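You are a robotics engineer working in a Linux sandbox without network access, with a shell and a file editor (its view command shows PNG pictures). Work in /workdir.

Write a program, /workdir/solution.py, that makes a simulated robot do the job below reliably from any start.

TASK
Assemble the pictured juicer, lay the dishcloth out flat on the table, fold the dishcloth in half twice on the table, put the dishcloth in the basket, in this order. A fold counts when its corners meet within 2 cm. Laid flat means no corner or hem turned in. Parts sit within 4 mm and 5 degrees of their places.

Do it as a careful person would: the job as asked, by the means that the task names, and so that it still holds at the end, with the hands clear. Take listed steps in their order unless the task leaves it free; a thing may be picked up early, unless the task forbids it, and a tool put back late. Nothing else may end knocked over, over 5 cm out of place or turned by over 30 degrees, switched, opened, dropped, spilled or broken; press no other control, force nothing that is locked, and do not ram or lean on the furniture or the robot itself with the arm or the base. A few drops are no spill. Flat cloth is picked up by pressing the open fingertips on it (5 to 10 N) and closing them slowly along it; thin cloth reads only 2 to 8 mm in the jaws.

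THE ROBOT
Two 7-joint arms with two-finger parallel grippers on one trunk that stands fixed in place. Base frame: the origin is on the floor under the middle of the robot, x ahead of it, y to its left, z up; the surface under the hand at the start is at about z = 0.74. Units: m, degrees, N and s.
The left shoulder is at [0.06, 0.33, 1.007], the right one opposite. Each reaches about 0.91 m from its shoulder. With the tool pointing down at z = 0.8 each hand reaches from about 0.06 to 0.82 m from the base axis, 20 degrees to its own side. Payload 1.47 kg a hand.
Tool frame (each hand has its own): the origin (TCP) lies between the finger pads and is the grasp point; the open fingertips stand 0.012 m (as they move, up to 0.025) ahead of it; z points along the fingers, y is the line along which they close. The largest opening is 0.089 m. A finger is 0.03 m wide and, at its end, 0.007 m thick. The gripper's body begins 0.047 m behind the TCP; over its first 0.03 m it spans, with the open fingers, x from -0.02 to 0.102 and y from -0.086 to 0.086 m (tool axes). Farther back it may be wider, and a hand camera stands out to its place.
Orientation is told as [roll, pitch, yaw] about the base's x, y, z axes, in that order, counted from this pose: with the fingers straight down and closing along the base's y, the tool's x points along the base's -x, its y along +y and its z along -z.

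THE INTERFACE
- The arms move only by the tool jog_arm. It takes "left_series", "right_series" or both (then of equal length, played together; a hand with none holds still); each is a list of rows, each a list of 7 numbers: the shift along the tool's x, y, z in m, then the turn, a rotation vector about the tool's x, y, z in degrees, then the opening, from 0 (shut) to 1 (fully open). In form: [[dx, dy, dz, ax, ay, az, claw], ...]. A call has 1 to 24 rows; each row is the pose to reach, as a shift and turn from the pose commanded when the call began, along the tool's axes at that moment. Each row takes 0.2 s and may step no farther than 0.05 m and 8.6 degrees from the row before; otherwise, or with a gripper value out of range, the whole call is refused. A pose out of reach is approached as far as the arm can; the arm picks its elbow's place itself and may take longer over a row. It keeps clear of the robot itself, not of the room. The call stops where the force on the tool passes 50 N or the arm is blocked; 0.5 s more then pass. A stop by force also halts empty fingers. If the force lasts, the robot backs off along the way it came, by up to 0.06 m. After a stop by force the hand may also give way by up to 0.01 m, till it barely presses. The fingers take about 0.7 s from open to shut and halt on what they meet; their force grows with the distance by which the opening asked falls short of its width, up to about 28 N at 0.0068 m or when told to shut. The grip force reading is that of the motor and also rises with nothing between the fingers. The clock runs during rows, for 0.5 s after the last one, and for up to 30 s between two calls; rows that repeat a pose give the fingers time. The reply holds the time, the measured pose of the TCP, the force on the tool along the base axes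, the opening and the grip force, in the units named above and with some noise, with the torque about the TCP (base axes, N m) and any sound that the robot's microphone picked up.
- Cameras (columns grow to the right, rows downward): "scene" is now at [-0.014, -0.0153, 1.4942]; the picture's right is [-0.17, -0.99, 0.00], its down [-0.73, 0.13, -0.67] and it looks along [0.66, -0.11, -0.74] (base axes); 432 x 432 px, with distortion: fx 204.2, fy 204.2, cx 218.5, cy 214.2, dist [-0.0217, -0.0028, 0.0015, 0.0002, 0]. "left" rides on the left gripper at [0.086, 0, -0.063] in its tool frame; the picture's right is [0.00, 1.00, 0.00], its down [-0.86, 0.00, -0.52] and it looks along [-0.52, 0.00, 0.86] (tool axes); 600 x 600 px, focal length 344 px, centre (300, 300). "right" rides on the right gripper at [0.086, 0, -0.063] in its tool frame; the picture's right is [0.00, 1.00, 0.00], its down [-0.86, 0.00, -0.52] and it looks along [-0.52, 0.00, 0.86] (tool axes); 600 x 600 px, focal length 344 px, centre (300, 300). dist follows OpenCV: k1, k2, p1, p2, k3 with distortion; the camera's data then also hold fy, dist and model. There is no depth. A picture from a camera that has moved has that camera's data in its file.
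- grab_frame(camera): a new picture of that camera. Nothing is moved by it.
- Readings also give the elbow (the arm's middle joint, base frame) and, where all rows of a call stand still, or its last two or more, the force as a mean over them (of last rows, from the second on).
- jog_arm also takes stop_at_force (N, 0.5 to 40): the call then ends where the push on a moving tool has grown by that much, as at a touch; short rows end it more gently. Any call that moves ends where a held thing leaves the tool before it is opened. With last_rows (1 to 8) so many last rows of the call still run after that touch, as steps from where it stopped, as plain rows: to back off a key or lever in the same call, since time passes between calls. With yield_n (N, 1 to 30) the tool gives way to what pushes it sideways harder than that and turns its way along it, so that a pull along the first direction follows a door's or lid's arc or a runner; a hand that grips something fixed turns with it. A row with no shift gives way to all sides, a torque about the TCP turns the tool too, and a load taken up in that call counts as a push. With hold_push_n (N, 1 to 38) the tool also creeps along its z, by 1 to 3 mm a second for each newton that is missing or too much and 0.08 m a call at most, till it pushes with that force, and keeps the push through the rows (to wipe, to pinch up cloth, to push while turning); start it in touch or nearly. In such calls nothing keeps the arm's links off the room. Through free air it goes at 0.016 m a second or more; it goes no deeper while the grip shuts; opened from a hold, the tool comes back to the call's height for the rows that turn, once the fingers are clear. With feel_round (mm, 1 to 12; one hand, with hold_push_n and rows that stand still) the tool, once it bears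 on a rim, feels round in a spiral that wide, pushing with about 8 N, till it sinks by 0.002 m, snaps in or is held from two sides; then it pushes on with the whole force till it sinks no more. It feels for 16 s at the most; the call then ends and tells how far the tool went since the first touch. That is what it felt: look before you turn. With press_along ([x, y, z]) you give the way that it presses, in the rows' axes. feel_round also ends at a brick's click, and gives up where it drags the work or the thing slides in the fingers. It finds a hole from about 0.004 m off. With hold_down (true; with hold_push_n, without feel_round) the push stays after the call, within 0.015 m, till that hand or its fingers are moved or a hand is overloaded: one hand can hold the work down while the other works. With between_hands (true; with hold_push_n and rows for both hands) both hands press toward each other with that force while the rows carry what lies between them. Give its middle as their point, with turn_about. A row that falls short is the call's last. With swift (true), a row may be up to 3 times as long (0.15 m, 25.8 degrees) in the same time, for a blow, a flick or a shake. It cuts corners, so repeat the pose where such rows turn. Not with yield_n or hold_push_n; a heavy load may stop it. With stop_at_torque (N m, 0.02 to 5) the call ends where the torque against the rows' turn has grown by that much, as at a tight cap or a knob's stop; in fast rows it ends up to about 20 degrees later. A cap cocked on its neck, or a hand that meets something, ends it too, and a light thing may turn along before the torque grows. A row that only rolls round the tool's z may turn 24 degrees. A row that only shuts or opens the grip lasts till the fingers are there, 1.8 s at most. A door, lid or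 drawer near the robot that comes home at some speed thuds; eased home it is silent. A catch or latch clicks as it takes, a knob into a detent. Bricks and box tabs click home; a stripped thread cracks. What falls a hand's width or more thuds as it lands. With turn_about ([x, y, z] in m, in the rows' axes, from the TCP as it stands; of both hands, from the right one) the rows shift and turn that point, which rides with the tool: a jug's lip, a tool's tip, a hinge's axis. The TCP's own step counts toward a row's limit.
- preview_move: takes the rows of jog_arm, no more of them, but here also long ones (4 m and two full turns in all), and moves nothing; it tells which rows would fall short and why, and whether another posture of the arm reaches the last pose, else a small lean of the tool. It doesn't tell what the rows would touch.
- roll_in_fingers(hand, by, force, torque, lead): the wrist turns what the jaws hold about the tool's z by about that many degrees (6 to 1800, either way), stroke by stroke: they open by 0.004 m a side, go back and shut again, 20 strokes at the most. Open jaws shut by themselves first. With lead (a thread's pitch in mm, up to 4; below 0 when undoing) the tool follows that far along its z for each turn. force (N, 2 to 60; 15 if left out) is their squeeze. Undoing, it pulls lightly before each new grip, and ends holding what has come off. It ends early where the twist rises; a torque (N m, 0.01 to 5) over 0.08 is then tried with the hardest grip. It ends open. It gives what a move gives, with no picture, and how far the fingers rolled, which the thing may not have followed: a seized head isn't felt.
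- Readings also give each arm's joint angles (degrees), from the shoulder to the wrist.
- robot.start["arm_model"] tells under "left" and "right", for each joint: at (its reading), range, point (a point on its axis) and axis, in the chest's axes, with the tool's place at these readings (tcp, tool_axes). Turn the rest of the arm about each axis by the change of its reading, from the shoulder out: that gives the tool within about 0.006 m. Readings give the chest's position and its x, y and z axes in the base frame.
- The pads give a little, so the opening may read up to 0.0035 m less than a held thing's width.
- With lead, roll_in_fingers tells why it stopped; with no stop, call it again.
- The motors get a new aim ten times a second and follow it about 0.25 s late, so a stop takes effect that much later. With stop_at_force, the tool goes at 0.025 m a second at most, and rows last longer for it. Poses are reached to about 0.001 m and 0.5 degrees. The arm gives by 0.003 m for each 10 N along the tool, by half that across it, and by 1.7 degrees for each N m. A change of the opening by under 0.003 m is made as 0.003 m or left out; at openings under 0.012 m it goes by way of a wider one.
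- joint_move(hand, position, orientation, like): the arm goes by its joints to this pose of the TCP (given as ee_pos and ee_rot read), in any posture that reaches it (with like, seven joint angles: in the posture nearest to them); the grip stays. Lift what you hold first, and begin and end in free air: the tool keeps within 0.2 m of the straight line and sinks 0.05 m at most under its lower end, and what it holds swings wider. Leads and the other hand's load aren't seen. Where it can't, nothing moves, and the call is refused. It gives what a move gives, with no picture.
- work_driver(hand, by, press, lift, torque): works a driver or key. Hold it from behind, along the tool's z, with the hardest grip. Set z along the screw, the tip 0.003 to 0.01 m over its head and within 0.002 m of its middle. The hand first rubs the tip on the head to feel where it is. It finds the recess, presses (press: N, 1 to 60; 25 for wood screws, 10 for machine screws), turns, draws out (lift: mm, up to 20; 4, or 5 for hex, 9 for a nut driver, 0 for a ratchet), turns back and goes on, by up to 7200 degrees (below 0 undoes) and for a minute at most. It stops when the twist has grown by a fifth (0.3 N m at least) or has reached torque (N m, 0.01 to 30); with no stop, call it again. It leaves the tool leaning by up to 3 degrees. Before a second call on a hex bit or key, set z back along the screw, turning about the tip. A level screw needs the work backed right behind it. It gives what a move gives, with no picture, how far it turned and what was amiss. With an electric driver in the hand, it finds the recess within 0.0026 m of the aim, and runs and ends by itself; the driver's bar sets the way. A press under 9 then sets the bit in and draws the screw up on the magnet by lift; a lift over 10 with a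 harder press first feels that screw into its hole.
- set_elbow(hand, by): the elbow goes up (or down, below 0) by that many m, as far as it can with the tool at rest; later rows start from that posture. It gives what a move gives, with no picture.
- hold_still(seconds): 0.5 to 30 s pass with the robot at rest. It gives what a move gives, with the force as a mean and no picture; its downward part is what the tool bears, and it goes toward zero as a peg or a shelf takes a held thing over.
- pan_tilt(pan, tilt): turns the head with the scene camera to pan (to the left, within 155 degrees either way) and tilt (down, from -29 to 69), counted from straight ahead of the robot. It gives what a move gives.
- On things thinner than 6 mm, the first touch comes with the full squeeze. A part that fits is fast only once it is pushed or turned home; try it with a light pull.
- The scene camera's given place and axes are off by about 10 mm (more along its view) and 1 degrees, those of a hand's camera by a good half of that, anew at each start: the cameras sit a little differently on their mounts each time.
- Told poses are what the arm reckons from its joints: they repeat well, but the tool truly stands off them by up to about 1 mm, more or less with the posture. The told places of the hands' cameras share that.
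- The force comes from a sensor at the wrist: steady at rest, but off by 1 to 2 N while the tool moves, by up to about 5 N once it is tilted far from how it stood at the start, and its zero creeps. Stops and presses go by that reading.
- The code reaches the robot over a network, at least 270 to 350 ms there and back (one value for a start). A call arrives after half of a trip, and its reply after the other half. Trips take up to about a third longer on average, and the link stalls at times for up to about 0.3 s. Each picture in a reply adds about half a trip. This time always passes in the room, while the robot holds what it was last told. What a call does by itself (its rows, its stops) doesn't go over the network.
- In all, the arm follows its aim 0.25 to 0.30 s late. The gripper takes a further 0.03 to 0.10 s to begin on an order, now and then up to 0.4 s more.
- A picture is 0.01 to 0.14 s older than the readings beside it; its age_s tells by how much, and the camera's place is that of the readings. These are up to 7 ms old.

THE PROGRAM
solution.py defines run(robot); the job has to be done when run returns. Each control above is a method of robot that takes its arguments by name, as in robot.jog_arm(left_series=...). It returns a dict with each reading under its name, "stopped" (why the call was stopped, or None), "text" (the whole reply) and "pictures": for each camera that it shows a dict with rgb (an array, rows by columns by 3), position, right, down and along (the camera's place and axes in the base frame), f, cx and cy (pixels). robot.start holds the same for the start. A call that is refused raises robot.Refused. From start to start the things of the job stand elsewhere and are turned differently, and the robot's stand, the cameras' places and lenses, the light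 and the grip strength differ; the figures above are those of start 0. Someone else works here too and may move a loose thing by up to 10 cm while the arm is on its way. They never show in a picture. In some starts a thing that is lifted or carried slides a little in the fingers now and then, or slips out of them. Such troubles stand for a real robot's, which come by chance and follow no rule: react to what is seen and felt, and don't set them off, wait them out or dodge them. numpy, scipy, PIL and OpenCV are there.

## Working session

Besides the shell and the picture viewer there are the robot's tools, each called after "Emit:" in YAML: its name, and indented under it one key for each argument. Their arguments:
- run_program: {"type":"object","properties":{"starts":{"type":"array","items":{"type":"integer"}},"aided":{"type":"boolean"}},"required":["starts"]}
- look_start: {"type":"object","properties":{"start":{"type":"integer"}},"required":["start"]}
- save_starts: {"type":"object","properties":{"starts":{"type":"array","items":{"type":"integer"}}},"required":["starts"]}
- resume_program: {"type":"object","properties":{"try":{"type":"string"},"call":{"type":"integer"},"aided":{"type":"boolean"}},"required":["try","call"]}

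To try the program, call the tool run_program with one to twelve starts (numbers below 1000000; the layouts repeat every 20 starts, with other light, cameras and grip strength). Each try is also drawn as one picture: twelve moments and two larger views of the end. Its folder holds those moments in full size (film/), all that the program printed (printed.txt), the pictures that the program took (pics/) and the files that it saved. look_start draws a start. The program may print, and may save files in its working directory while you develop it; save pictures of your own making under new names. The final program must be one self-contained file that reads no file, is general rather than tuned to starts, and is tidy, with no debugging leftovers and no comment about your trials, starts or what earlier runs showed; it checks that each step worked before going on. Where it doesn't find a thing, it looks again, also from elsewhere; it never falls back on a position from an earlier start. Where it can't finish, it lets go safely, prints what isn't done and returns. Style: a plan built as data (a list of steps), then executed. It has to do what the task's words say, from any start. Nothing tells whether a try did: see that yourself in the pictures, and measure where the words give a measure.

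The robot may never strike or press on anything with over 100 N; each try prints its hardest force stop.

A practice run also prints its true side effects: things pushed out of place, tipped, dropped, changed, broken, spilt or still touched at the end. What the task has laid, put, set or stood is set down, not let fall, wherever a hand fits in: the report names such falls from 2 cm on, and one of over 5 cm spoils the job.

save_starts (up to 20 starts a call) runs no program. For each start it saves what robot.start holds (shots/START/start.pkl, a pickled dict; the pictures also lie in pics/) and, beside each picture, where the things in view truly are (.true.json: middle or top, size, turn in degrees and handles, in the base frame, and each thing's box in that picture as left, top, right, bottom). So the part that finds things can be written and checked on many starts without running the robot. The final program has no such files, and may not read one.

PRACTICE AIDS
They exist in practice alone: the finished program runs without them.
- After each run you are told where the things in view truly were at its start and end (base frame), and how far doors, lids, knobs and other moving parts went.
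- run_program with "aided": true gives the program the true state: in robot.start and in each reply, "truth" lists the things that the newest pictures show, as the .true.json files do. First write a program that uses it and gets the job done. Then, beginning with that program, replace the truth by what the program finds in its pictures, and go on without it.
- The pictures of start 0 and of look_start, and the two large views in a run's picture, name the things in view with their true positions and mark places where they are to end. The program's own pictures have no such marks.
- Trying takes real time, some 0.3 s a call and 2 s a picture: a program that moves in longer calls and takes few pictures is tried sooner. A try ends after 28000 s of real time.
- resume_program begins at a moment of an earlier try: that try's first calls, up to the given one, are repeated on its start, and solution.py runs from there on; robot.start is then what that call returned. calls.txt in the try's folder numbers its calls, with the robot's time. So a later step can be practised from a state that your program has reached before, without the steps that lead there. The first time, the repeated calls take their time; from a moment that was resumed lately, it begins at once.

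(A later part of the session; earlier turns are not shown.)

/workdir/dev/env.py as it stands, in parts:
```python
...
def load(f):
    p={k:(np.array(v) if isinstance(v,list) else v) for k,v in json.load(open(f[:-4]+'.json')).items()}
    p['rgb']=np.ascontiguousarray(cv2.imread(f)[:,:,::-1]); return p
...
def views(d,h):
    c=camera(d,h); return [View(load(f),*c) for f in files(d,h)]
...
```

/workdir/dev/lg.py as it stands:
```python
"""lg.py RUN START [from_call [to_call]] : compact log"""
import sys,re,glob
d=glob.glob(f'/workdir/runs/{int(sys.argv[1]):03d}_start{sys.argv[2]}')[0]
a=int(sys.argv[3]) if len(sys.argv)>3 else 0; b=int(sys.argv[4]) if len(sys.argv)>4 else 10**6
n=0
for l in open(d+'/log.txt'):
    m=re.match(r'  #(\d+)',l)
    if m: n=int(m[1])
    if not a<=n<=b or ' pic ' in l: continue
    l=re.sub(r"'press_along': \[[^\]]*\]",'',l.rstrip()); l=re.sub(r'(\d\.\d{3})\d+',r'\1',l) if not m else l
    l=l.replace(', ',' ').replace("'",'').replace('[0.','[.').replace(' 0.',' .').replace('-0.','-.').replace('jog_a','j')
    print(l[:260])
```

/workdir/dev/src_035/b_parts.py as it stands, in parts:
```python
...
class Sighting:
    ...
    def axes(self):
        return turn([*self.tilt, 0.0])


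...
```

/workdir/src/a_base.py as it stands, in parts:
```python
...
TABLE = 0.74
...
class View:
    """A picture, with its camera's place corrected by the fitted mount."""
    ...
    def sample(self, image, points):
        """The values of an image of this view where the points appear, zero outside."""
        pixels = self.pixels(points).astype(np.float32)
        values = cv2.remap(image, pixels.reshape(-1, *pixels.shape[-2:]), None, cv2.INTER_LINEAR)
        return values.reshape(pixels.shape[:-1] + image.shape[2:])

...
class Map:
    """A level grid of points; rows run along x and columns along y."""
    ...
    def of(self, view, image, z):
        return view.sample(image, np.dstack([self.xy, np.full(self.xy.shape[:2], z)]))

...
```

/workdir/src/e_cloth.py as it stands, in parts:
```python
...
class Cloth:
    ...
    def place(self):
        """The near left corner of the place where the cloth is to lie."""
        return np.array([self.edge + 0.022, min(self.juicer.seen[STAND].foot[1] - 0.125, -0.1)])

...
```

View /workdir/v/m.png

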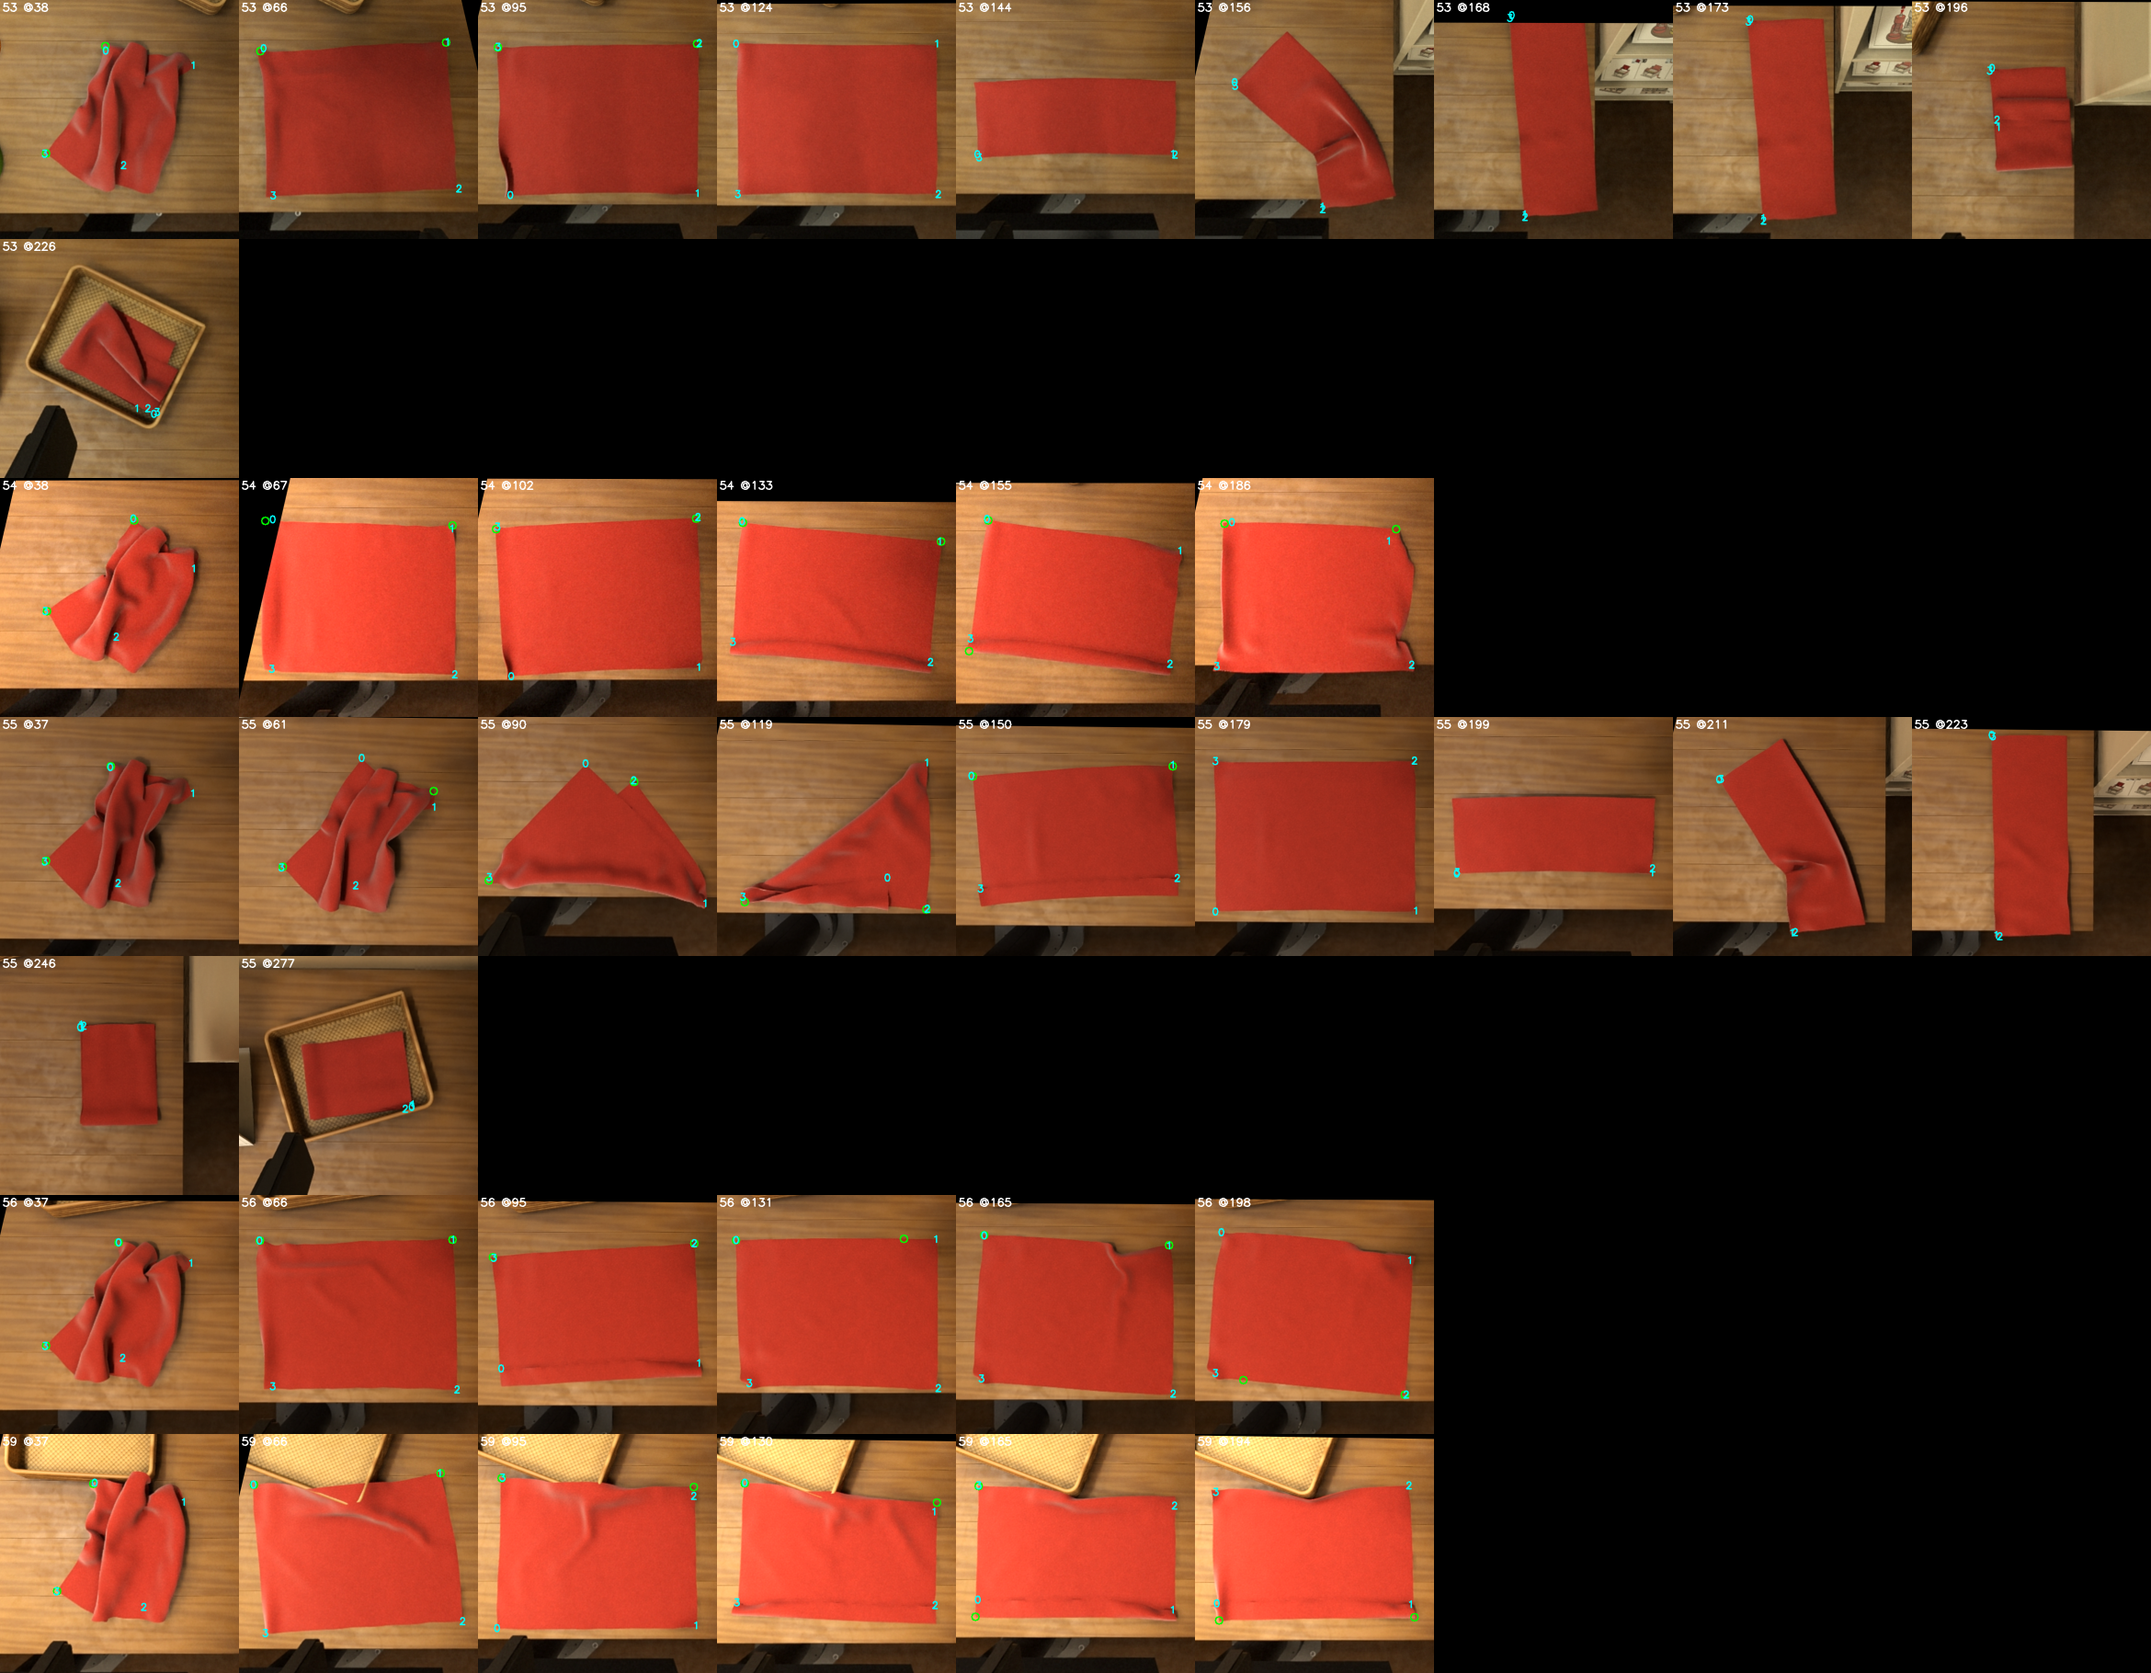

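```bash
cd /workdir; python3 dev/lg.py 47 56 66 200 | grep -v -E "joint|^look|^shows" | cut -c1-215 | sed 's/(CLOTH.*//' | head -120
```

```text
rect [-.019  .000 -.016 -.002] -.008 .010 [(0.76) (0.77) (0.78) (0.68)]
side 1.59 [ .655 -.109] 0 [ .657 -.489] 0
  #68 156.9 j 6  r [.642 -.4774 .8444] [2.1 .2 89.2] F[.3 -.2 -.2] w0.0421
below right [ .657 -.489] (([ .657 -.488]) (0.8)) 
  #70 159.2 j 5  r [.6427 -.4772 .7762] [2.1 .2 89.2] F[.4 -.2 -.6] w0.0421
  #71 164.3 j 21 {hold_push_n: 8} r [.624 -.4761 .7661] [1.7 .2 89.2] F[2.73 .09 7.34] w0.0023
  #72 165.5 j 2  r [.622 -.4755 .7721] [2.2 .2 89.1] F[.2 .2 -.7] w0.0023
pinched [(right .002)] 
  #73 167.1 j 4  r [.6207 -.4897 .7925] [.4 -30.3 89.0] F[.2 .4 -.4] w0.0023
  #74 172.8 j 24  l [.6124 -.092 .9412] [2.3 18.2 73.7] F[-.1 .9 -1.6] w0.0421
  #75 175.1 j 3  l [.6314 -.1051 .848] [2.1 18.0 73.6] F[-.1 1.0 -.5] w0.0421
below left [ .655 -.109] (([ .665 -.119]) (0.84)) 
  #77 177.6 j 5  l [.6305 -.1158 .7801] [2.2 18.0 78.6] F[-.1 1.1 -.6] w0.0421
  #78 182.6 j 21 {hold_push_n: 8} l [.6149 -.1125 .7679] [1.0 18.3 78.2] F[2.24 .62 7.99] w0.0023
  #79 184.6 j 2  l [.6066 -.1106 .7723] [3.1 17.8 78.9] F[-.1 .8 -.4] w0.0023
pinched [(left .002)] 
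  #80 189.1 j 18  l [.5238 -.0679 1.1559] [-6.6 5.9 90.1] F[-.43 -.08 .4] w0.0023 r [.5263 -.372 1.1561] [-.3 -.2 90.2] F[.33 -.05 -.05] w0.0023
  #81 190.3 hold_ 0 {seconds: .5} l [.5239 -.0679 1.1558] [-6.6 5.9 90.1] F[-.24 -.2 .26] w0.0023
hung .3 -.056 
  #82 193.1 j 6 {stop_at_force: 3} l [.5247 -.0328 1.156] [-4.0 3.4 90.0] F[-.2 -2.9 .6] w0.0023 r [.5271 -.4105 1.1559] [-.3 -.3 90.2] F[.4 2.4 -.9] w0.0023 STOP stopped in row 5 (left hand): force
  #83 194.3 hold_ 0 {seconds: .5} l [.5248 -.0327 1.1558] [-4.0 3.4 90.1] F[-.18 -2.9 .3] w0.0023
stretched .376 2.760 
  #84 197.8 j 13  l [.7264 -.1041 1.0453] [-28.1 16.7 86.0] F[-1.08 -.8 1.17] w0.0023 r [.7321 -.4813 1.0503] [-11.8 2.6 90.0] F[.45 -.09 -.69] w0.0023
over .344 
  #85 202.4 j 18  l [.3926 -.1102 .7744] [.3 -.4 90.1] F[.3 -.4 .8] w0.0023 r [.3949 -.4818 .7728] [-.4 .0 90.1] F[.1 -.1 -.4] w0.0023
laid 
  #86 207.2 j 20  l [.3181 -.1111 .7752] [.2 -.4 90.2] F[.3 -.4 .3] w0.0417 r [.3207 -.4817 .7727] [-.5 .0 90.1] F[.4 -.1 -.5] w0.0421
  #87 208.9 j 4  l [.3187 -.1107 .8345] [.2 -.4 90.2] F[.3 -.4 .5] w0.0417 r [.3206 -.482 .8329] [-.1 -.3 90.0] F[.3 -.1 -.4] w0.0421
released 
  #88 211.4 j 8  l [.3207 -.113 1.1203] [.2 -.4 90.1] F[.1 -.7 -.3] w0.0417
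  #90 216.4 j 8  r [.3196 -.4827 1.0994] [-.1 -.3 90.1] F[.5 -.6 -.5] w0.0421
  #92 222.4 j 3  r [.4624 -.3802 1.1] [-.1 16.1 179.9] F[.42 .0 -.44] w0.0885
rect [ .     -.032  .002 -.039] -.002 .003 [(0.81) (0.57) (0.88) (0.76)]
side .996 [ .628 -.086] 0 [ .655 -.483] 0
  #97 230.4 j 6  r [.6397 -.4734 .8442] [2.0 .0 94.3] F[.0 -.1 -.2] w0.0425
below right [ .655 -.483] (([ .656 -.482]) (0.87)) 
  #99 232.8 j 5  r [.6399 -.4729 .7766] [2.1 -.1 94.8] F[.2 -.5 -.3] w0.0425
  #100 237.8 j 21 {hold_push_n: 8} r [.6212 -.4742 .7661] [1.3 -.1 94.9] F[2.7 .1 7.56] w0.0023
  #101 239.1 j 2  r [.6192 -.4745 .7722] [1.8 .0 94.9] F[.4 -.2 -.2] w0.0023
pinched [(right .002)] 
  #102 240.8 j 4  r [.6187 -.4876 .7885] [-2.8 -30.0 95.9] F[.6 .0 -.5] w0.0023
  #103 246.5 j 24  l [.6071 -.0914 .9097] [2.0 6.0 96.0] F[.1 .0 .5] w0.0417
  #104 247.7 j 2  l [.6146 -.0973 .8462] [2.0 6.0 96.0] F[.3 .0 .6] w0.0417
below left [ .628 -.086] (([ .636 -.106]) (0.83)) 
  #106 250.9 j 5  l [.6214 -.1153 .7774] [1.9 6.1 91.9] F[.1 .0 .4] w0.0417
  #107 255.9 j 21 {hold_push_n: 8} l [.604 -.1164 .7666] [1.3 6.4 92.0] F[1.72 .09 7.32] w0.0004
  #108 257.1 j 2  l [.6009 -.1142 .772] [1.9 6.1 91.9] F[.1 .2 .2] w0.0 STOP stopped in row 2 (left hand): the held thing left the tool
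  #109 259.1 j 2  l [.6005 -.1148 .7774] [1.9 6.1 91.9] F[-.2 .1 .4] w0.0
pinched [(left .0)] 
  #110 261.2 j 4  l [.6007 -.1147 .7777] [1.9 6.1 91.9] F[.1 .11 .48] w0.0421
  #111 262.6 j 2  l [.6212 -.1137 .8458] [1.9 6.2 91.9] F[-.2 .1 .4] w0.0421
below left [ .636 -.106] (([ .629 -.107]) (0.34)) 
  #113 265.0 j 5  l [.6131 -.1225 .7777] [2.0 6.2 113.1] F[.1 .5 .6] w0.0421
  #114 270.0 j 21 {hold_push_n: 8} l [.5965 -.131 .7671] [1.7 6.3 113.2] F[.99 .96 7.81] w0.0023
  #115 271.3 j 2  l [.5935 -.1296 .772] [2.1 5.9 113.2] F[-.4 -.2 .7] w0.0023
pinched [(left .002)] 
  #116 275.7 j 18  l [.5136 -.0661 1.1552] [-4.5 5.0 93.6] F[-.33 -.1 .95] w0.0023 r [.5379 -.3708 1.1527] [-.9 -1.7 94.2] F[.52 -.13 -.42] w0.0023
  #117 277.0 hold_ 0 {seconds: .5} l [.5136 -.0661 1.1552] [-4.5 5.0 93.6] F[-.07 -.26 .69] w0.0023
hung .3 .036 
  #118 279.8 j 6 {stop_at_force: 3} l [.513 -.0282 1.1556] [-1.6 2.1 93.5] F[.2 -2.4 .8] w0.0023 r [.541 -.4098 1.1524] [-.8 -1.8 94.2] F[-.2 1.6 -.6] w0.0023 STOP stopped in row 5 (right hand): force
  #119 281.1 hold_ 0 {seconds: .5} l [.5129 -.0281 1.1555] [-1.6 1.7 93.5] F[.2 -2.03 .69] w0.0023
stretched .381 1.694 
  #120 284.6 j 13  l [.7263 -.1028 1.0481] [-28.8 17.5 85.3] F[-1.04 -1.09 1.67] w0.0023 r [.7344 -.4849 1.0465] [-11.8 2.7 89.9] F[.63 -.09 -.65] w0.0023
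over .344 
  #121 289.9 j 18  l [.3958 -.1114 .7741] [-.5 .3 89.9] F[.4 -.9 2.7] w0.0023 r [.3954 -.487 .7699] [.0 .0 90.1] F[.3 .8 .2] w0.0023
laid 
  #122 294.7 j 20  l [.3213 -.111 .7726] [-.5 .3 89.9] F[.0 -.1 .7] w0.0425 r [.3216 -.488 .7701] [-.1 .0 90.1] F[.1 -.1 -.2] w0.0417
  #123 296.3 j 4  l [.3214 -.1104 .8335] [-.5 .3 89.9] F[.2 -.4 .8] w0.0425 r [.3214 -.488 .8301] [-.1 .0 90.1] F[.3 -.2 -.4] w0.0417
released 
  #124 298.7 j 8  l [.3196 -.1089 1.1188] [-.5 .3 89.9] F[.3 -.7 .5] w0.0425
  #126 303.8 j 8  r [.3222 -.4875 1.0998] [-.1 .0 90.1] F[.1 .1 -.6] w0.0417
  #128 309.8 j 3  r [.4671 -.3736 1.1001] [.0 16.1 179.9] F[.29 -.05 -.58] w0.0889
rect [-.025  .000 -.001  .001] -.012 .007 [(0.26) (0.77) (0.84) (0.88)]
side .755 [ .638 -.093] 0 [ .640 -.424] 1
  #133 318.8 j 6  r [.6248 -.4129 .8435] [1.9 .1 90.2] F[.2 -.2 -.6] w0.0421
below right [ .640 -.424] (([ .640 -.424]) (0.91)) 
  #135 321.3 j 5  r [.6258 -.4127 .7758] [1.9 .2 87.7] F[.4 -.2 -.4] w0.0421
  #136 326.3 j 21 {hold_push_n: 8} r [.6075 -.4115 .7658] [1.4 .0 87.6] F[2.49 -.1 7.46] w0.0027
  #137 327.5 j 2  r [.605 -.4118 .7723] [1.9 .1 87.6] F[.6 -.1 -.3] w0.0027
pinched [(right .002)] 
  #138 329.3 j 4  r [.6047 -.4253 .7887] [1.4 -30.0 87.3] F[.2 .2 -.3] w0.0027
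  #139 334.9 j 24  l [.6108 -.094 .9098] [2.0 6.0 90.1] F[.1 .1 .9] w0.0425
  #140 336.3 j 2  l [.6229 -.1024 .8455] [2.1 6.0 90.1] F[-.2 .3 .5] w0.0425
below left [ .638 -.093] (([ .649 -.114]) (0.89)) 
  #142 338.7 j 5  l [.6346 -.1165 .7798] [2.0 18.1 85.4] F[-.2 .9 .6] w0.0425
  #143 343.7 j 21 {hold_push_n: 8} l [.6182 -.1145 .7678] [1.2 18.3 85.5] F[3.42 1.05 7.41] w0.0
  #144 345.1 j 2  l [.6096 -.1146 .7733] [3.0 17.7 85.4] F[-.5 1.0 .2] w0.0 STOP stopped in row 2 (left hand): the held thing left the tool
  #145 346.3 j 2  l [.6133 -.114 .7791] [2.2 17.9 85.3] F[-.9 1.0 .2] w0.0
pinched [(left .0)] 
  #146 348.3 j 4  l [.6136 -.114 .7794] [2.2 18.0 85.3] F[-.5 .96 .22] w0.0425
  #147 349.6 j 2  l [.6341 -.1164 .8479] [2.2 18.0 85.3] F[-.6 1.2 -.2] w0.0425
below left [ .649 -.114] (([ .655 -.118]) (0.93)) 
  #149 351.9 j 5  l [.6332 -.1195 .7794] [2.2 17.9 85.3] F[-.5 1.1 .1] w0.0425
  #150 357.0 j 21 {hold_push_n: 8} l [.615 -.1191 .7682] [1.3 18.0 85.2] F[1.28 .81 7.1] w0.0
  #151 358.2 j 2  l [.6092 -.1174 .7736] [2.9 18.1 85.2] F[.0 1.2 .3] w0.0
pinched [(left .0)] 
  #152 360.2 j 4  l [.6093 -.1174 .7737] [2.9 18.1 85.2] F[-.33 1.15 .21] w0.0413
  #153 361.6 j 2  l [.6326 -.121 .8478] [2.2 18.0 85.0] F[-.6 1.6 .1] w0.0413
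SLIP the left hand has not got hold of the dishcloth
  #154 363.0 j 3  l [.6329 -.1208 .848] [2.2 18.1 85.0] F[-.39 1.11 .11] w0.0413
  #155 365.6 j 9  l [.562 -.0652 1.1196] [2.2 18.0 85.0] F[-.6 1.1 -.4] w0.0413
  #157 369.7 j 4  r [.6041 -.4134 .7699] [.1 .2 87.6] F[-.1 -.2 -.2] w0.0027
  #158 371.6 j 3  r [.6044 -.4121 .7703] [.1 .1 87.7] F[.44 -.18 -.26] w0.0417
  #159 373.2 j 4  r [.6041 -.4128 .8304] [.0 .1 87.6] F[.6 -.5 -.5] w0.0417
released 
  #160 375.7 j 8  r [.6042 -.4122 1.0966] [.0 .0 87.6] F[.5 -.6 -.8] w0.0417
  #162 380.8 j 3  r [.4477 -.3717 1.1001] [-.1 16.1 179.9] F[.38 -.17 -.54] w0.0885
rect [-.018  -.000 -.030 -.002] -.012 .024 [(0.26) (0.79) (0.72) (0.79)]
side .427 [ .660 -.123] 0 [ .641 -.488] 0
  #167 391.2 j 6  r [.6245 -.4803 .8441] [1.9 .1 101.5] F[.4 -.3 -.3] w0.0417
below right [ .641 -.488] (([ .641 -.488]) (0.73)) 
  #169 393.5 j 5  r [.6244 -.4798 .7759] [2.1 .0 100.5] F[.3 .0 -.2] w0.0421
  #170 398.5 j 21 {hold_push_n: 8} r [.6064 -.4835 .7659] [1.7 .2 100.5] F[2.59 .18 7.75] w0.0023
  #171 399.8 j 2  r [.6037 -.4838 .7724] [2.1 .2 100.4] F[.3 -.1 -.3] w0.0023
pinched [(right .002)] 
  #172 401.6 j 4  r [.6027 -.4967 .7887] [-6.0 -29.5 102.1] F[.2 -.3 -.4] w0.0023
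  #173 408.0 j 24  l [.6271 -.1124 .9424] [2.1 18.2 88.0] F[-.5 1.1 .4] w0.0413
  #174 409.5 j 3  l [.6455 -.1256 .8476] [2.1 18.0 87.9] F[-.6 .8 .0] w0.0413
below left [ .660 -.123] (([ .661 -.126]) (0.85)) 
  #176 412.1 j 5  l [.636 -.1277 .7803] [2.0 18.0 86.0] F[-.5 .8 .1] w0.0413
```

```bash
cd /workdir; python3 dev/lg.py 47 54 76 123 | grep -v -E "joint|^look|^shows|hold_ 0" | cut -c1-260 | sed 's/(CLOTH.*//' | head -60; python3 dev/lg.py 47 53 67 90 | grep -v -E "^look|^shows|hold_ 0" | cut -c1-330 | sed 's/(CLOTH.*//'
```

```text
  #76 190.2 j 4  l [.5851 -.1645 .8466] [2.1 12.0 88.5] F[.6 .1 .4] w0.0424
below left [ .600 -.159] (([ .611 -.183]) (0.91)) 
  #78 192.8 j 5  l [.5859 -.183 .7797] [2.0 18.1 81.6] F[.3 .2 .3] w0.0424
  #79 198.1 j 21 {hold_push_n: 8} l [.5694 -.1808 .768] [1.4 18.3 81.2] F[3.16 .01 7.01] w0.0
  #80 199.5 j 2  l [.5625 -.1786 .7742] [2.5 17.9 81.6] F[.4 -.1 .1] w0.0
pinched [(left .0)] 
  #81 201.7 j 4  l [.5626 -.1787 .7743] [2.5 17.9 81.6] F[.34 .23 .05] w0.0424
  #82 203.0 j 2  l [.5854 -.1844 .8457] [2.7 17.8 81.5] F[.2 .1 -.2] w0.0424
below left [ .611 -.183] (([ .600 -.184]) (0.77)) 
  #84 205.7 j 5  l [.5789 -.1907 .7787] [2.3 11.6 89.0] F[.2 .2 .1] w0.0424
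  #85 210.9 j 21 {hold_push_n: 8} l [.5608 -.1914 .7687] [1.8 12.0 88.7] F[1.8 .24 7.55] w0.0065
  #86 212.8 j 2  l [.5585 -.1874 .7729] [2.2 11.7 89.0] F[.3 .2 .2] w0.0048
pinched [(left .004)] 
  #87 216.3 j 18  l [.5017 -.1333 1.0603] [-1.9 7.2 89.6] F[.2 .1 -1.3] w0.0048 r [.5031 -.4447 1.0595] [-.5 -10.0 90.7] F[-.5 1.3 1.9] w0.0029 STOP stopped in row 13 (left hand): the force on the tool passed its limit at 50 N (the readings are from after the 
hung .3 -.090 
  #89 221.0 j 13 {stop_at_force: 3} l [.492 -.1017 1.0982] [-.7 5.1 89.7] F[.2 -2.7 -.1] w0.0048 r [.493 -.453 1.0953] [-.1 -6.2 90.6] F[.4 2.2 -.7] w0.0029 STOP stopped in row 6 (left hand): force
stretched .349 2.198 
  #91 226.1 j 11  l [.6757 -.1593 1.0452] [-23.5 18.7 86.1] F[1.2 -.23 .57] w0.0043 r [.6871 -.5058 1.0515] [-2.9 .8 90.3] F[.49 -.12 .03] w0.0029
over .344 
  #92 230.7 j 18  l [.347 -.167 .7783] [-.6 .2 90.0] F[1.8 -.2 6.9] w0.0048 r [.3456 -.5069 .7739] [-.2 .0 90.2] F[-.1 .4 .3] w0.0029
laid 
  #93 235.8 j 20  l [.2707 -.1655 .7732] [.0 .0 90.0] F[.4 .0 -.2] w0.0424 r [.2715 -.5075 .7739] [-.1 .0 90.2] F[-.6 .1 .0] w0.0415
  #94 237.6 j 4  l [.2705 -.1655 .8335] [.0 .0 90.0] F[.2 .2 -.1] w0.0424 r [.2713 -.5074 .8339] [-.2 .0 90.2] F[.1 .0 .1] w0.0415
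released 
  #95 240.1 j 8  l [.2701 -.1656 1.1192] [.0 .0 90.0] F[.3 -.1 -.1] w0.0424
  #97 246.1 j 8  r [.2709 -.5068 1.0998] [-.1 .1 90.2] F[.4 -.2 .1] w0.0415
  #99 253.8 j 3  r [.4038 -.4247 1.1001] [-.1 16.2 179.9] F[.16 -.09 .08] w0.0888
rect [-.024  .001  -.001  -.002] -.008 .005 [(0.69) (0.46) (0.88) (0.88)]
side 1.164 [ .583 -.124] 0 [ .604 -.518] 0
  #104 262.8 j 6  r [.5884 -.5077 .8438] [2.0 .0 91.1] F[.2 -.1 -.1] w0.0424
below right [ .604 -.518] (([ .604 -.521]) (0.92)) 
  #106 265.4 j 5  r [.5891 -.5102 .7756] [2.1 .0 92.1] F[.6 -.1 -.2] w0.0424
  #107 270.6 j 21 {hold_push_n: 8} r [.5705 -.5111 .7662] [1.6 .1 92.2] F[2.3 .45 7.09] w0.0024
  #108 271.9 j 2  r [.5683 -.5117 .7725] [2.0 .1 92.2] F[.4 .0 .0] w0.0024
pinched [(right .002)] 
  #109 273.6 j 4  r [.567 -.5242 .7896] [-1.5 -30.0 92.9] F[.6 .8 .4] w0.0024
  #110 280.3 j 24  l [.553 -.1217 .941] [1.8 -.1 96.3] F[.2 .0 -.2] w0.0424
  #111 282.1 j 3  l [.5694 -.137 .8439] [1.9 -.2 96.2] F[.2 .0 -.1] w0.0424
below left [ .583 -.124] (([ .596 -.147]) (0.92)) 
  #113 284.6 j 5  l [.5808 -.1544 .778] [1.9 6.0 85.8] F[.0 .0 .0] w0.0424
  #114 289.9 j 21 {hold_push_n: 8} l [.563 -.1543 .7669] [1.7 6.5 86.0] F[2.27 -.5 7.28] w0.0019
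  #115 291.3 j 2  l [.5603 -.1512 .7722] [2.2 6.1 85.9] F[.5 -.1 .0] w0.0019
pinched [(left .001)] 
  #116 295.9 j 18  l [.4671 -.1076 1.1543] [-3.9 5.4 92.9] F[.27 .44 .08] w0.0019 r [.4856 -.4093 1.1518] [-.7 -1.4 93.0] F[-.08 -.46 -.1] w0.0024
hung .3 -.285 
  #118 300.5 j 7 {stop_at_force: 3} l [.4656 -.0678 1.1557] [-1.1 1.8 93.0] F[.5 -1.6 .3] w0.0019 r [.488 -.4513 1.1526] [-.8 -1.4 93.0] F[-.2 1.8 -.1] w0.0024 STOP stopped in row 6 (left hand): force
stretched .382 1.846 
  #120 305.5 j 13  l [.6774 -.1395 1.047] [-24.5 17.5 86.2] F[1.18 -.17 .47] w0.0016 r [.6879 -.5261 1.0471] [-2.9 .9 89.9] F[.5 -.05 -.06] w0.0024
over .344 
  #121 310.3 j 18  l [.3434 -.1462 .7731] [-.1 -.1 89.8] F[.2 .2 -.2] w0.0 r [.3447 -.5258 .7704] [-.1 .0 89.9] F[.4 -.1 .0] w0.0024 STOP stopped in row 18 (left hand): the held thing left the tool
SLIP the dishcloth has slipped from a hand
  #122 312.3 j 3  l [.3434 -.1462 .773] [-.1 -.1 89.9] F[.22 -.01 -.12] w0.0424
  #123 316.1 j 10  l [.343 -.1471 1.1182] [-.1 -.1 89.9] F[.3 .1 -.2] w0.0424
  #67 162.7 joint 0  r [.5568 -.4679 1.023] [2.0 .0 90.1] F[-.1 .3 .4] w0.0887
  #68 165.0 j 6  r [.5572 -.4676 .8437] [2.0 .0 90.2] F[-.2 -.1 .1] w0.042
below right [ .572 -.479 ] (([ .574  -.479]) (0.71)) 
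  #70 167.3 j 5  r [.5583 -.4686 .7752] [2.1 .0 91.3] F[.1 -.1 .2] w0.042
  #71 172.3 j 21 {hold_push_n: 8} r [.5404 -.4687 .7654] [1.5 .1 91.5] F[1.72 .13 7.94] w0.0029
  #72 173.6 j 2  r [.5382 -.4696 .774] [2.0 .1 91.5] F[-.1 .0 .2] w0.0029
pinched [(right .002)] 
  #73 175.4 j 4  r [.5373 -.4755 .7893] [-.5 -24.6 92.6] F[.2 -.9 -.3] w0.0029 STOP stopped in row 4 (right hand): the arm was blocked (hand on something outside) the right wrist leant on something up to 26 N {the right wrist leant on something up to 26 N: }
  #74 181.2 j 24  l [.5392 -.1239 .9405] [2.2 -.1 89.5] F[.1 .0 -.2] w0.0423  the right wrist leant on something up to 8 N {the right wrist leant on something up to 8 N: }
  #75 182.8 j 3  l [.5391 -.1238 .844] [2.2 -.1 89.5] F[.1 .0 -.3] w0.0423  the right wrist leant on something up to 8 N {the right wrist leant on something up to 8 N: }
below left [ .554 -.112] (([ .564 -.115]) (0.63)) 
  #77 185.1 j 5  l [.5497 -.1277 .7757] [1.8 -.1 90.0] F[.1 .0 .0] w0.0423  the right wrist leant on something up to 6 N {the right wrist leant on something up to 6 N: }
  #78 190.1 j 21 {hold_push_n: 8} l [.5313 -.1289 .7663] [1.3 .2 90.2] F[2.08 .39 8.0] w0.0049  the right wrist leant on something up to 6 N {the right wrist leant on something up to 6 N: }
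  #79 191.4 j 2  l [.5285 -.1274 .7711] [2.1 .0 90.1] F[.2 -.2 -.1] w0.0052  the right wrist leant on something up to 7 N {the right wrist leant on something up to 7 N: }
pinched [(left .005)] 
  #80 192.6 j 18  l [.5304 -.1285 .7877] [1.6 .5 90.1] F[.6 -.8 2.1] w0.0052 r [.5358 -.4743 .7964] [.1 -24.9 92.2] F[-.4 -.9 -.3] w0.0029 STOP stopped in row 2 (right hand): the arm was blocked the right wrist leant on something up to 24 N {the right wrist le
hung .3 -.090 
  #82 199.3 j 24 {stop_at_force: 3} l [.4997 -.0971 .8778] [1.5 .0 90.6] F[.1 -2.3 .2] w0.0049 r [.5113 -.4619 .8891] [.2 -18.9 92.4] F[.3 2.0 .1] w0.0029 STOP stopped in row 12 (right hand): force the right wrist leant on something up to 8 N {the right wrist 
stretched .357 2.580 
  #84 203.9 j 12  l [.6327 -.1155 1.0473] [-14.6 10.9 88.7] F[-.25 -.72 -.68] w0.0049 r [.6411 -.4733 1.0493] [.5 .1 90.1] F[.33 -.24 .26] w0.0029
over .344 
  #85 208.5 j 18  l [.2951 -.1202 .7719] [.0 .0 90.0] F[.3 -.3 -.2] w0.0049 r [.2951 -.4733 .7753] [.5 .0 90.1] F[.3 -.3 .3] w0.0029
laid 
  #86 212.7 j 20  l [.2441 -.1203 .7716] [-.1 .1 90.0] F[.1 -.1 -.3] w0.0415 r [.2476 -.4731 .7751] [.3 -.1 90.1] F[.3 -.1 .2] w0.042  right hand OOR: row 14 (row 14: the arm would meet the robots body; short by .004 m and .0 degrees)
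  #87 214.4 j 4  l [.2436 -.1206 .8317] [-.1 .1 90.1] F[.3 .2 -.7] w0.0415 r [.2484 -.4733 .8357] [.2 .0 90.1] F[.2 -.3 .2] w0.042
released 
  #88 216.9 j 8  l [.244 -.1207 1.1175] [-.1 .2 90.1] F[.2 -.1 -.5] w0.0415
  #89 220.0 joint 0  l [.3011 .5492 1.1198] [-.3 -.1 -179.9] F[-.1 .0 -.2] w0.0415
  #90 223.3 j 8  r [.2505 -.4736 1.1015] [.4 .0 90.1] F[.2 -.2 .3] w0.042
```

```bash
cd /workdir; grep -E "^  #87 " runs/047_start54/log.txt | cut -c150-700; grep -E "^  #(162|186|218) " runs/047_start53/log.txt | cut -c1-600; grep -l "leant" runs/0[0-4]*/log.txt; python3 - <<'E'
import cv2,numpy as np
ims=[cv2.resize(cv2.imread(f'/workdir/shots/{s}/pics/000_scene.png')[40:330,140:432],(500,500)) for s in (9,13,4,0,16,2)]
cv2.imwrite('/workdir/v/m.png',np.vstack([np.hstack(ims[:3]),np.hstack(ims[3:])]))
E
```

```text
 1.3, 1.9] w0.0029 STOP stopped in row 13 (left hand): the force on the tool passed its limit at 50 N (the readings are from after the stop)  
  #162 401.4 jog_a 2  r [0.5233, -0.5136, 0.8119] [1.3, 0.7, 91.6] F[0.1, -0.3, 0.1] w0.0493 STOP stopped in row 2 (right hand): the held thing left the tool hardest press of base, trunk or arm so far: 51 N {'hardest press of base, trunk or arm so far': '51 N'}
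  #186 453.6 jog_a 9  r [0.5266, -0.5204, 0.8352] [2.3, 4.1, 85.6] F[-2.5, 1.4, 1.4] w0.0029 STOP stopped in row 5 (right hand): the force on the tool passed its limit at 50 N (the readings are from after the stop) hardest press of base, trunk or arm so far: 51 N {'hardest press of base, trunk or arm so far': '51 N'}
  #218 523.8 jog_a 7  r [0.8003, -0.1617, 0.7844] [0.0, 15.1, 138.2] F[0.3, -0.3, 0.3] w0.0299  right hand OOR: row 5 (row 5: the arm is stretched; short by 0.003 m and 0.0 degrees) | hardest press of base, trunk or arm so far: 51 N {'hardest press of base, trunk or arm so far': '51 N'}
runs/035_start49/log.txt
runs/047_start53/log.txt
```

View /workdir/v/m.png

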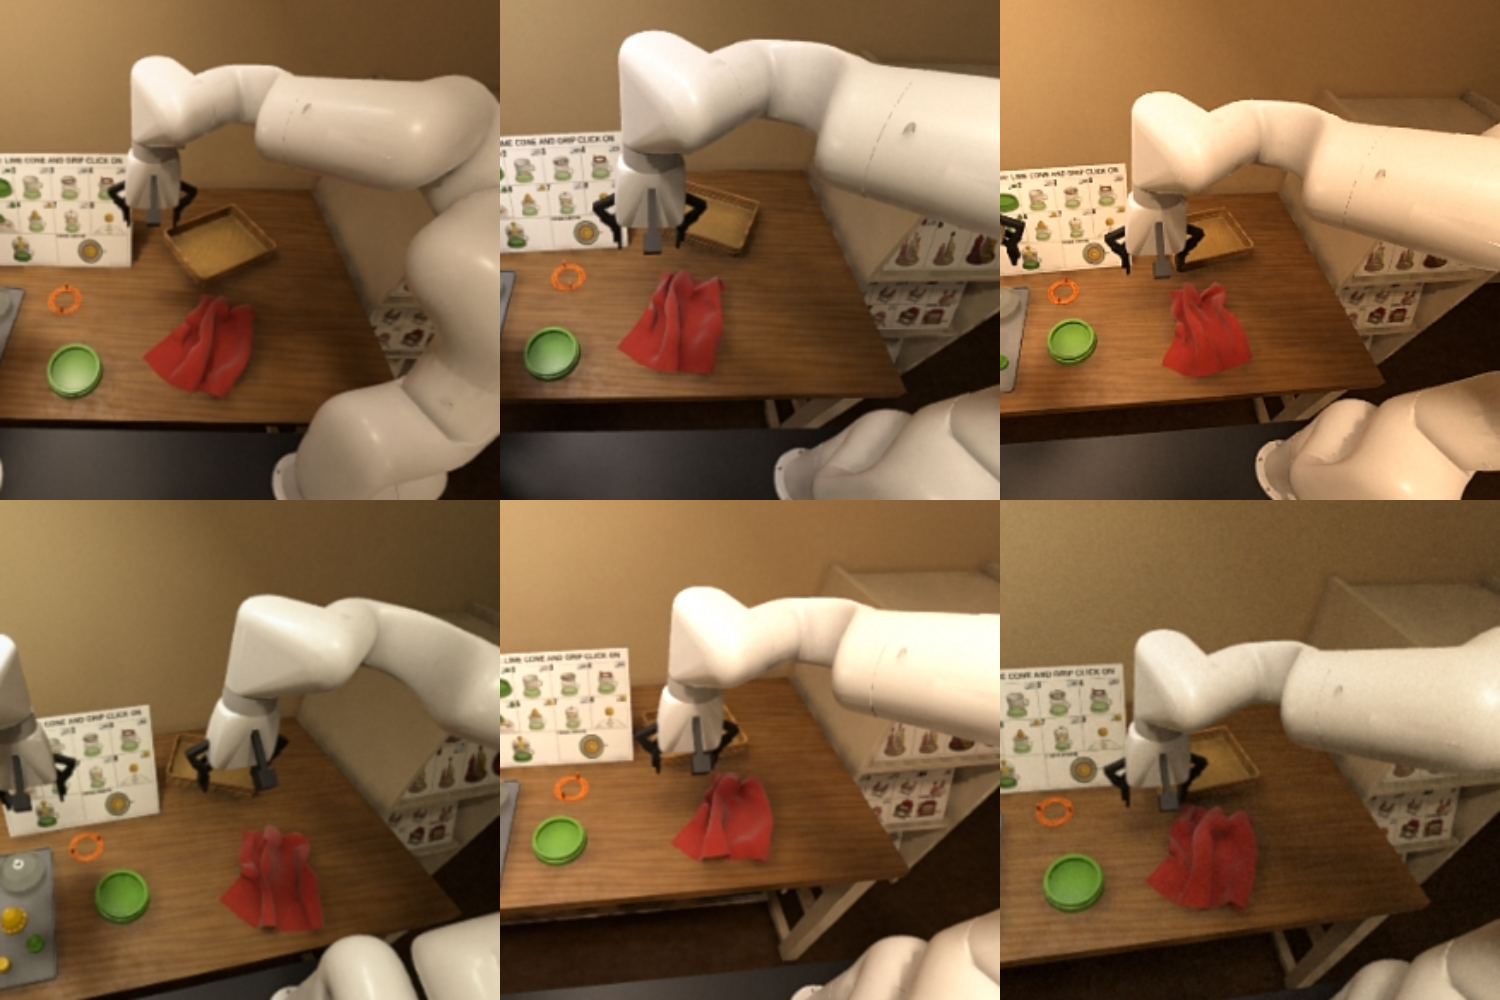

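```bash
cd /workdir; cat > /tmp/sh.py <<'E'
exec(open('/workdir/dev/env.py').read())
ims=[]
# project pictures on the vertical plane y = table end - 0.02 (x to the right, z up), and on the table's plane
for d,end,edge in (('runs/047_start53',-.595,.235),('runs/047_start56',-.645,.335)):
    V=views(d,'right')
    S=View(load(f'/workdir/shots/{int(d[-2:])%20}/pics/000_scene.png'))
    row=[]
    for v in [S]+V[:0]:
        x,z=np.meshgrid(np.arange(edge,edge+.9,.002),np.arange(1.4,.6,-.002))
        im=v.sample(v.rgb,np.dstack([x,np.full_like(x,end-.02),z])); im=np.clip(im*1.6,0,255).astype(np.uint8).copy()
        for k in range(9): cv2.line(im,(50*k,0),(50*k,8),(0,255,0)); cv2.line(im,(0,50*k),(8,50*k),(0,255,0))
        row.append(im)
    print([ (v.place.round(2).tolist(), v.axes[:,2].round(2).tolist()) for v in V[:5]])
    for v in V[:5]:
        g=Map((edge+.35,end),(.4,.2),.002); im=np.clip(g.of(v,v.rgb,TABLE)[::-1,::-1][:400,:200]*1.4,0,255).astype(np.uint8).copy()
        cv2.line(im,(100,0),(100,10),(0,255,0)); row.append(im)
    ims.append(np.hstack([r[:400] for r in row]))
w=min(i.shape[1] for i in ims); cv2.imwrite('v/m.png',np.vstack([i[:,:w] for i in ims])[:,:,::-1])
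E
python3 /tmp/sh.py; grep -n "CLOTH_SURVEY" -A3 src/c_juicer.py | head -20; grep -n "^def survey" -A12 src/c_juicer.py;  grep -n "^def hand_points" -A14 src/c_juicer.py
```

```text
[([0.45, -0.3, 1.15], [-0.01, -0.0, -1.0]), ([0.41, -0.15, 1.16], [0.41, 0.0, -0.91]), ([0.52, -0.17, 1.15], [-0.03, 0.18, -0.98]), ([0.51, -0.08, 1.15], [-0.03, -0.18, -0.98]), ([0.36, 0.06, 1.15], [0.4, -0.34, -0.85])]
[([0.45, -0.3, 1.16], [-0.01, 0.01, -1.0]), ([0.4, -0.15, 1.16], [0.41, 0.01, -0.91]), ([0.51, -0.17, 1.15], [-0.02, 0.18, -0.98]), ([0.51, -0.08, 1.15], [-0.04, -0.18, -0.98]), ([0.36, 0.06, 1.15], [0.4, -0.35, -0.85])]
29:CLOTH_SURVEY = (((0.45, -0.3), 0.42, 180, 0), ((0.6, -0.15), 0.47, 180, -25), ((0.5, -0.1), 0.42, 100, 10),
30-                ((0.5, -0.15), 0.42, 260, 10), ((0.55, -0.1), 0.48, 320, 31))
31-
32-
33:def survey(body, hand, stations):
34-    return body.survey(hand, [viewpoint((*xy, TABLE), *rest) for xy, *rest in stations])
35-
36-
37-def hand_points(tool, opening):
38-    """Points on the outside of the fingers and under the gripper's body."""
39-    body = itertools.product(np.linspace(-0.02, 0.102, 7), np.linspace(-0.05, 0.05, 5), [-0.047])
40-    return np.vstack([*finger_points(opening), *body]) @ axes_of(tool).T + tool[:3]
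41-
42-
43-def carried(tool, start, end, twist=0.0):
44-    """The tool pose that takes a held part from one sighting to another, twisted on its axis."""
45-    change = end.axes @ turn(twist * UP) @ start.axes.T
37:def hand_points(tool, opening):
38-    """Points on the outside of the fingers and under the gripper's body."""
39-    body = itertools.product(np.linspace(-0.02, 0.102, 7), np.linspace(-0.05, 0.05, 5), [-0.047])
40-    return np.vstack([*finger_points(opening), *body]) @ axes_of(tool).T + tool[:3]
41-
42-
43-def carried(tool, start, end, twist=0.0):
44-    """The tool pose that takes a held part from one sighting to another, twisted on its axis."""
45-    change = end.axes @ turn(twist * UP) @ start.axes.T
46-    return pose_of(end.foot + change @ (tool[:3] - start.foot), change @ axes_of(tool))
47-
48-
49-class Juicer:
50-    """The parts, where they were last seen, and the left hand's work on them."""
51-
```

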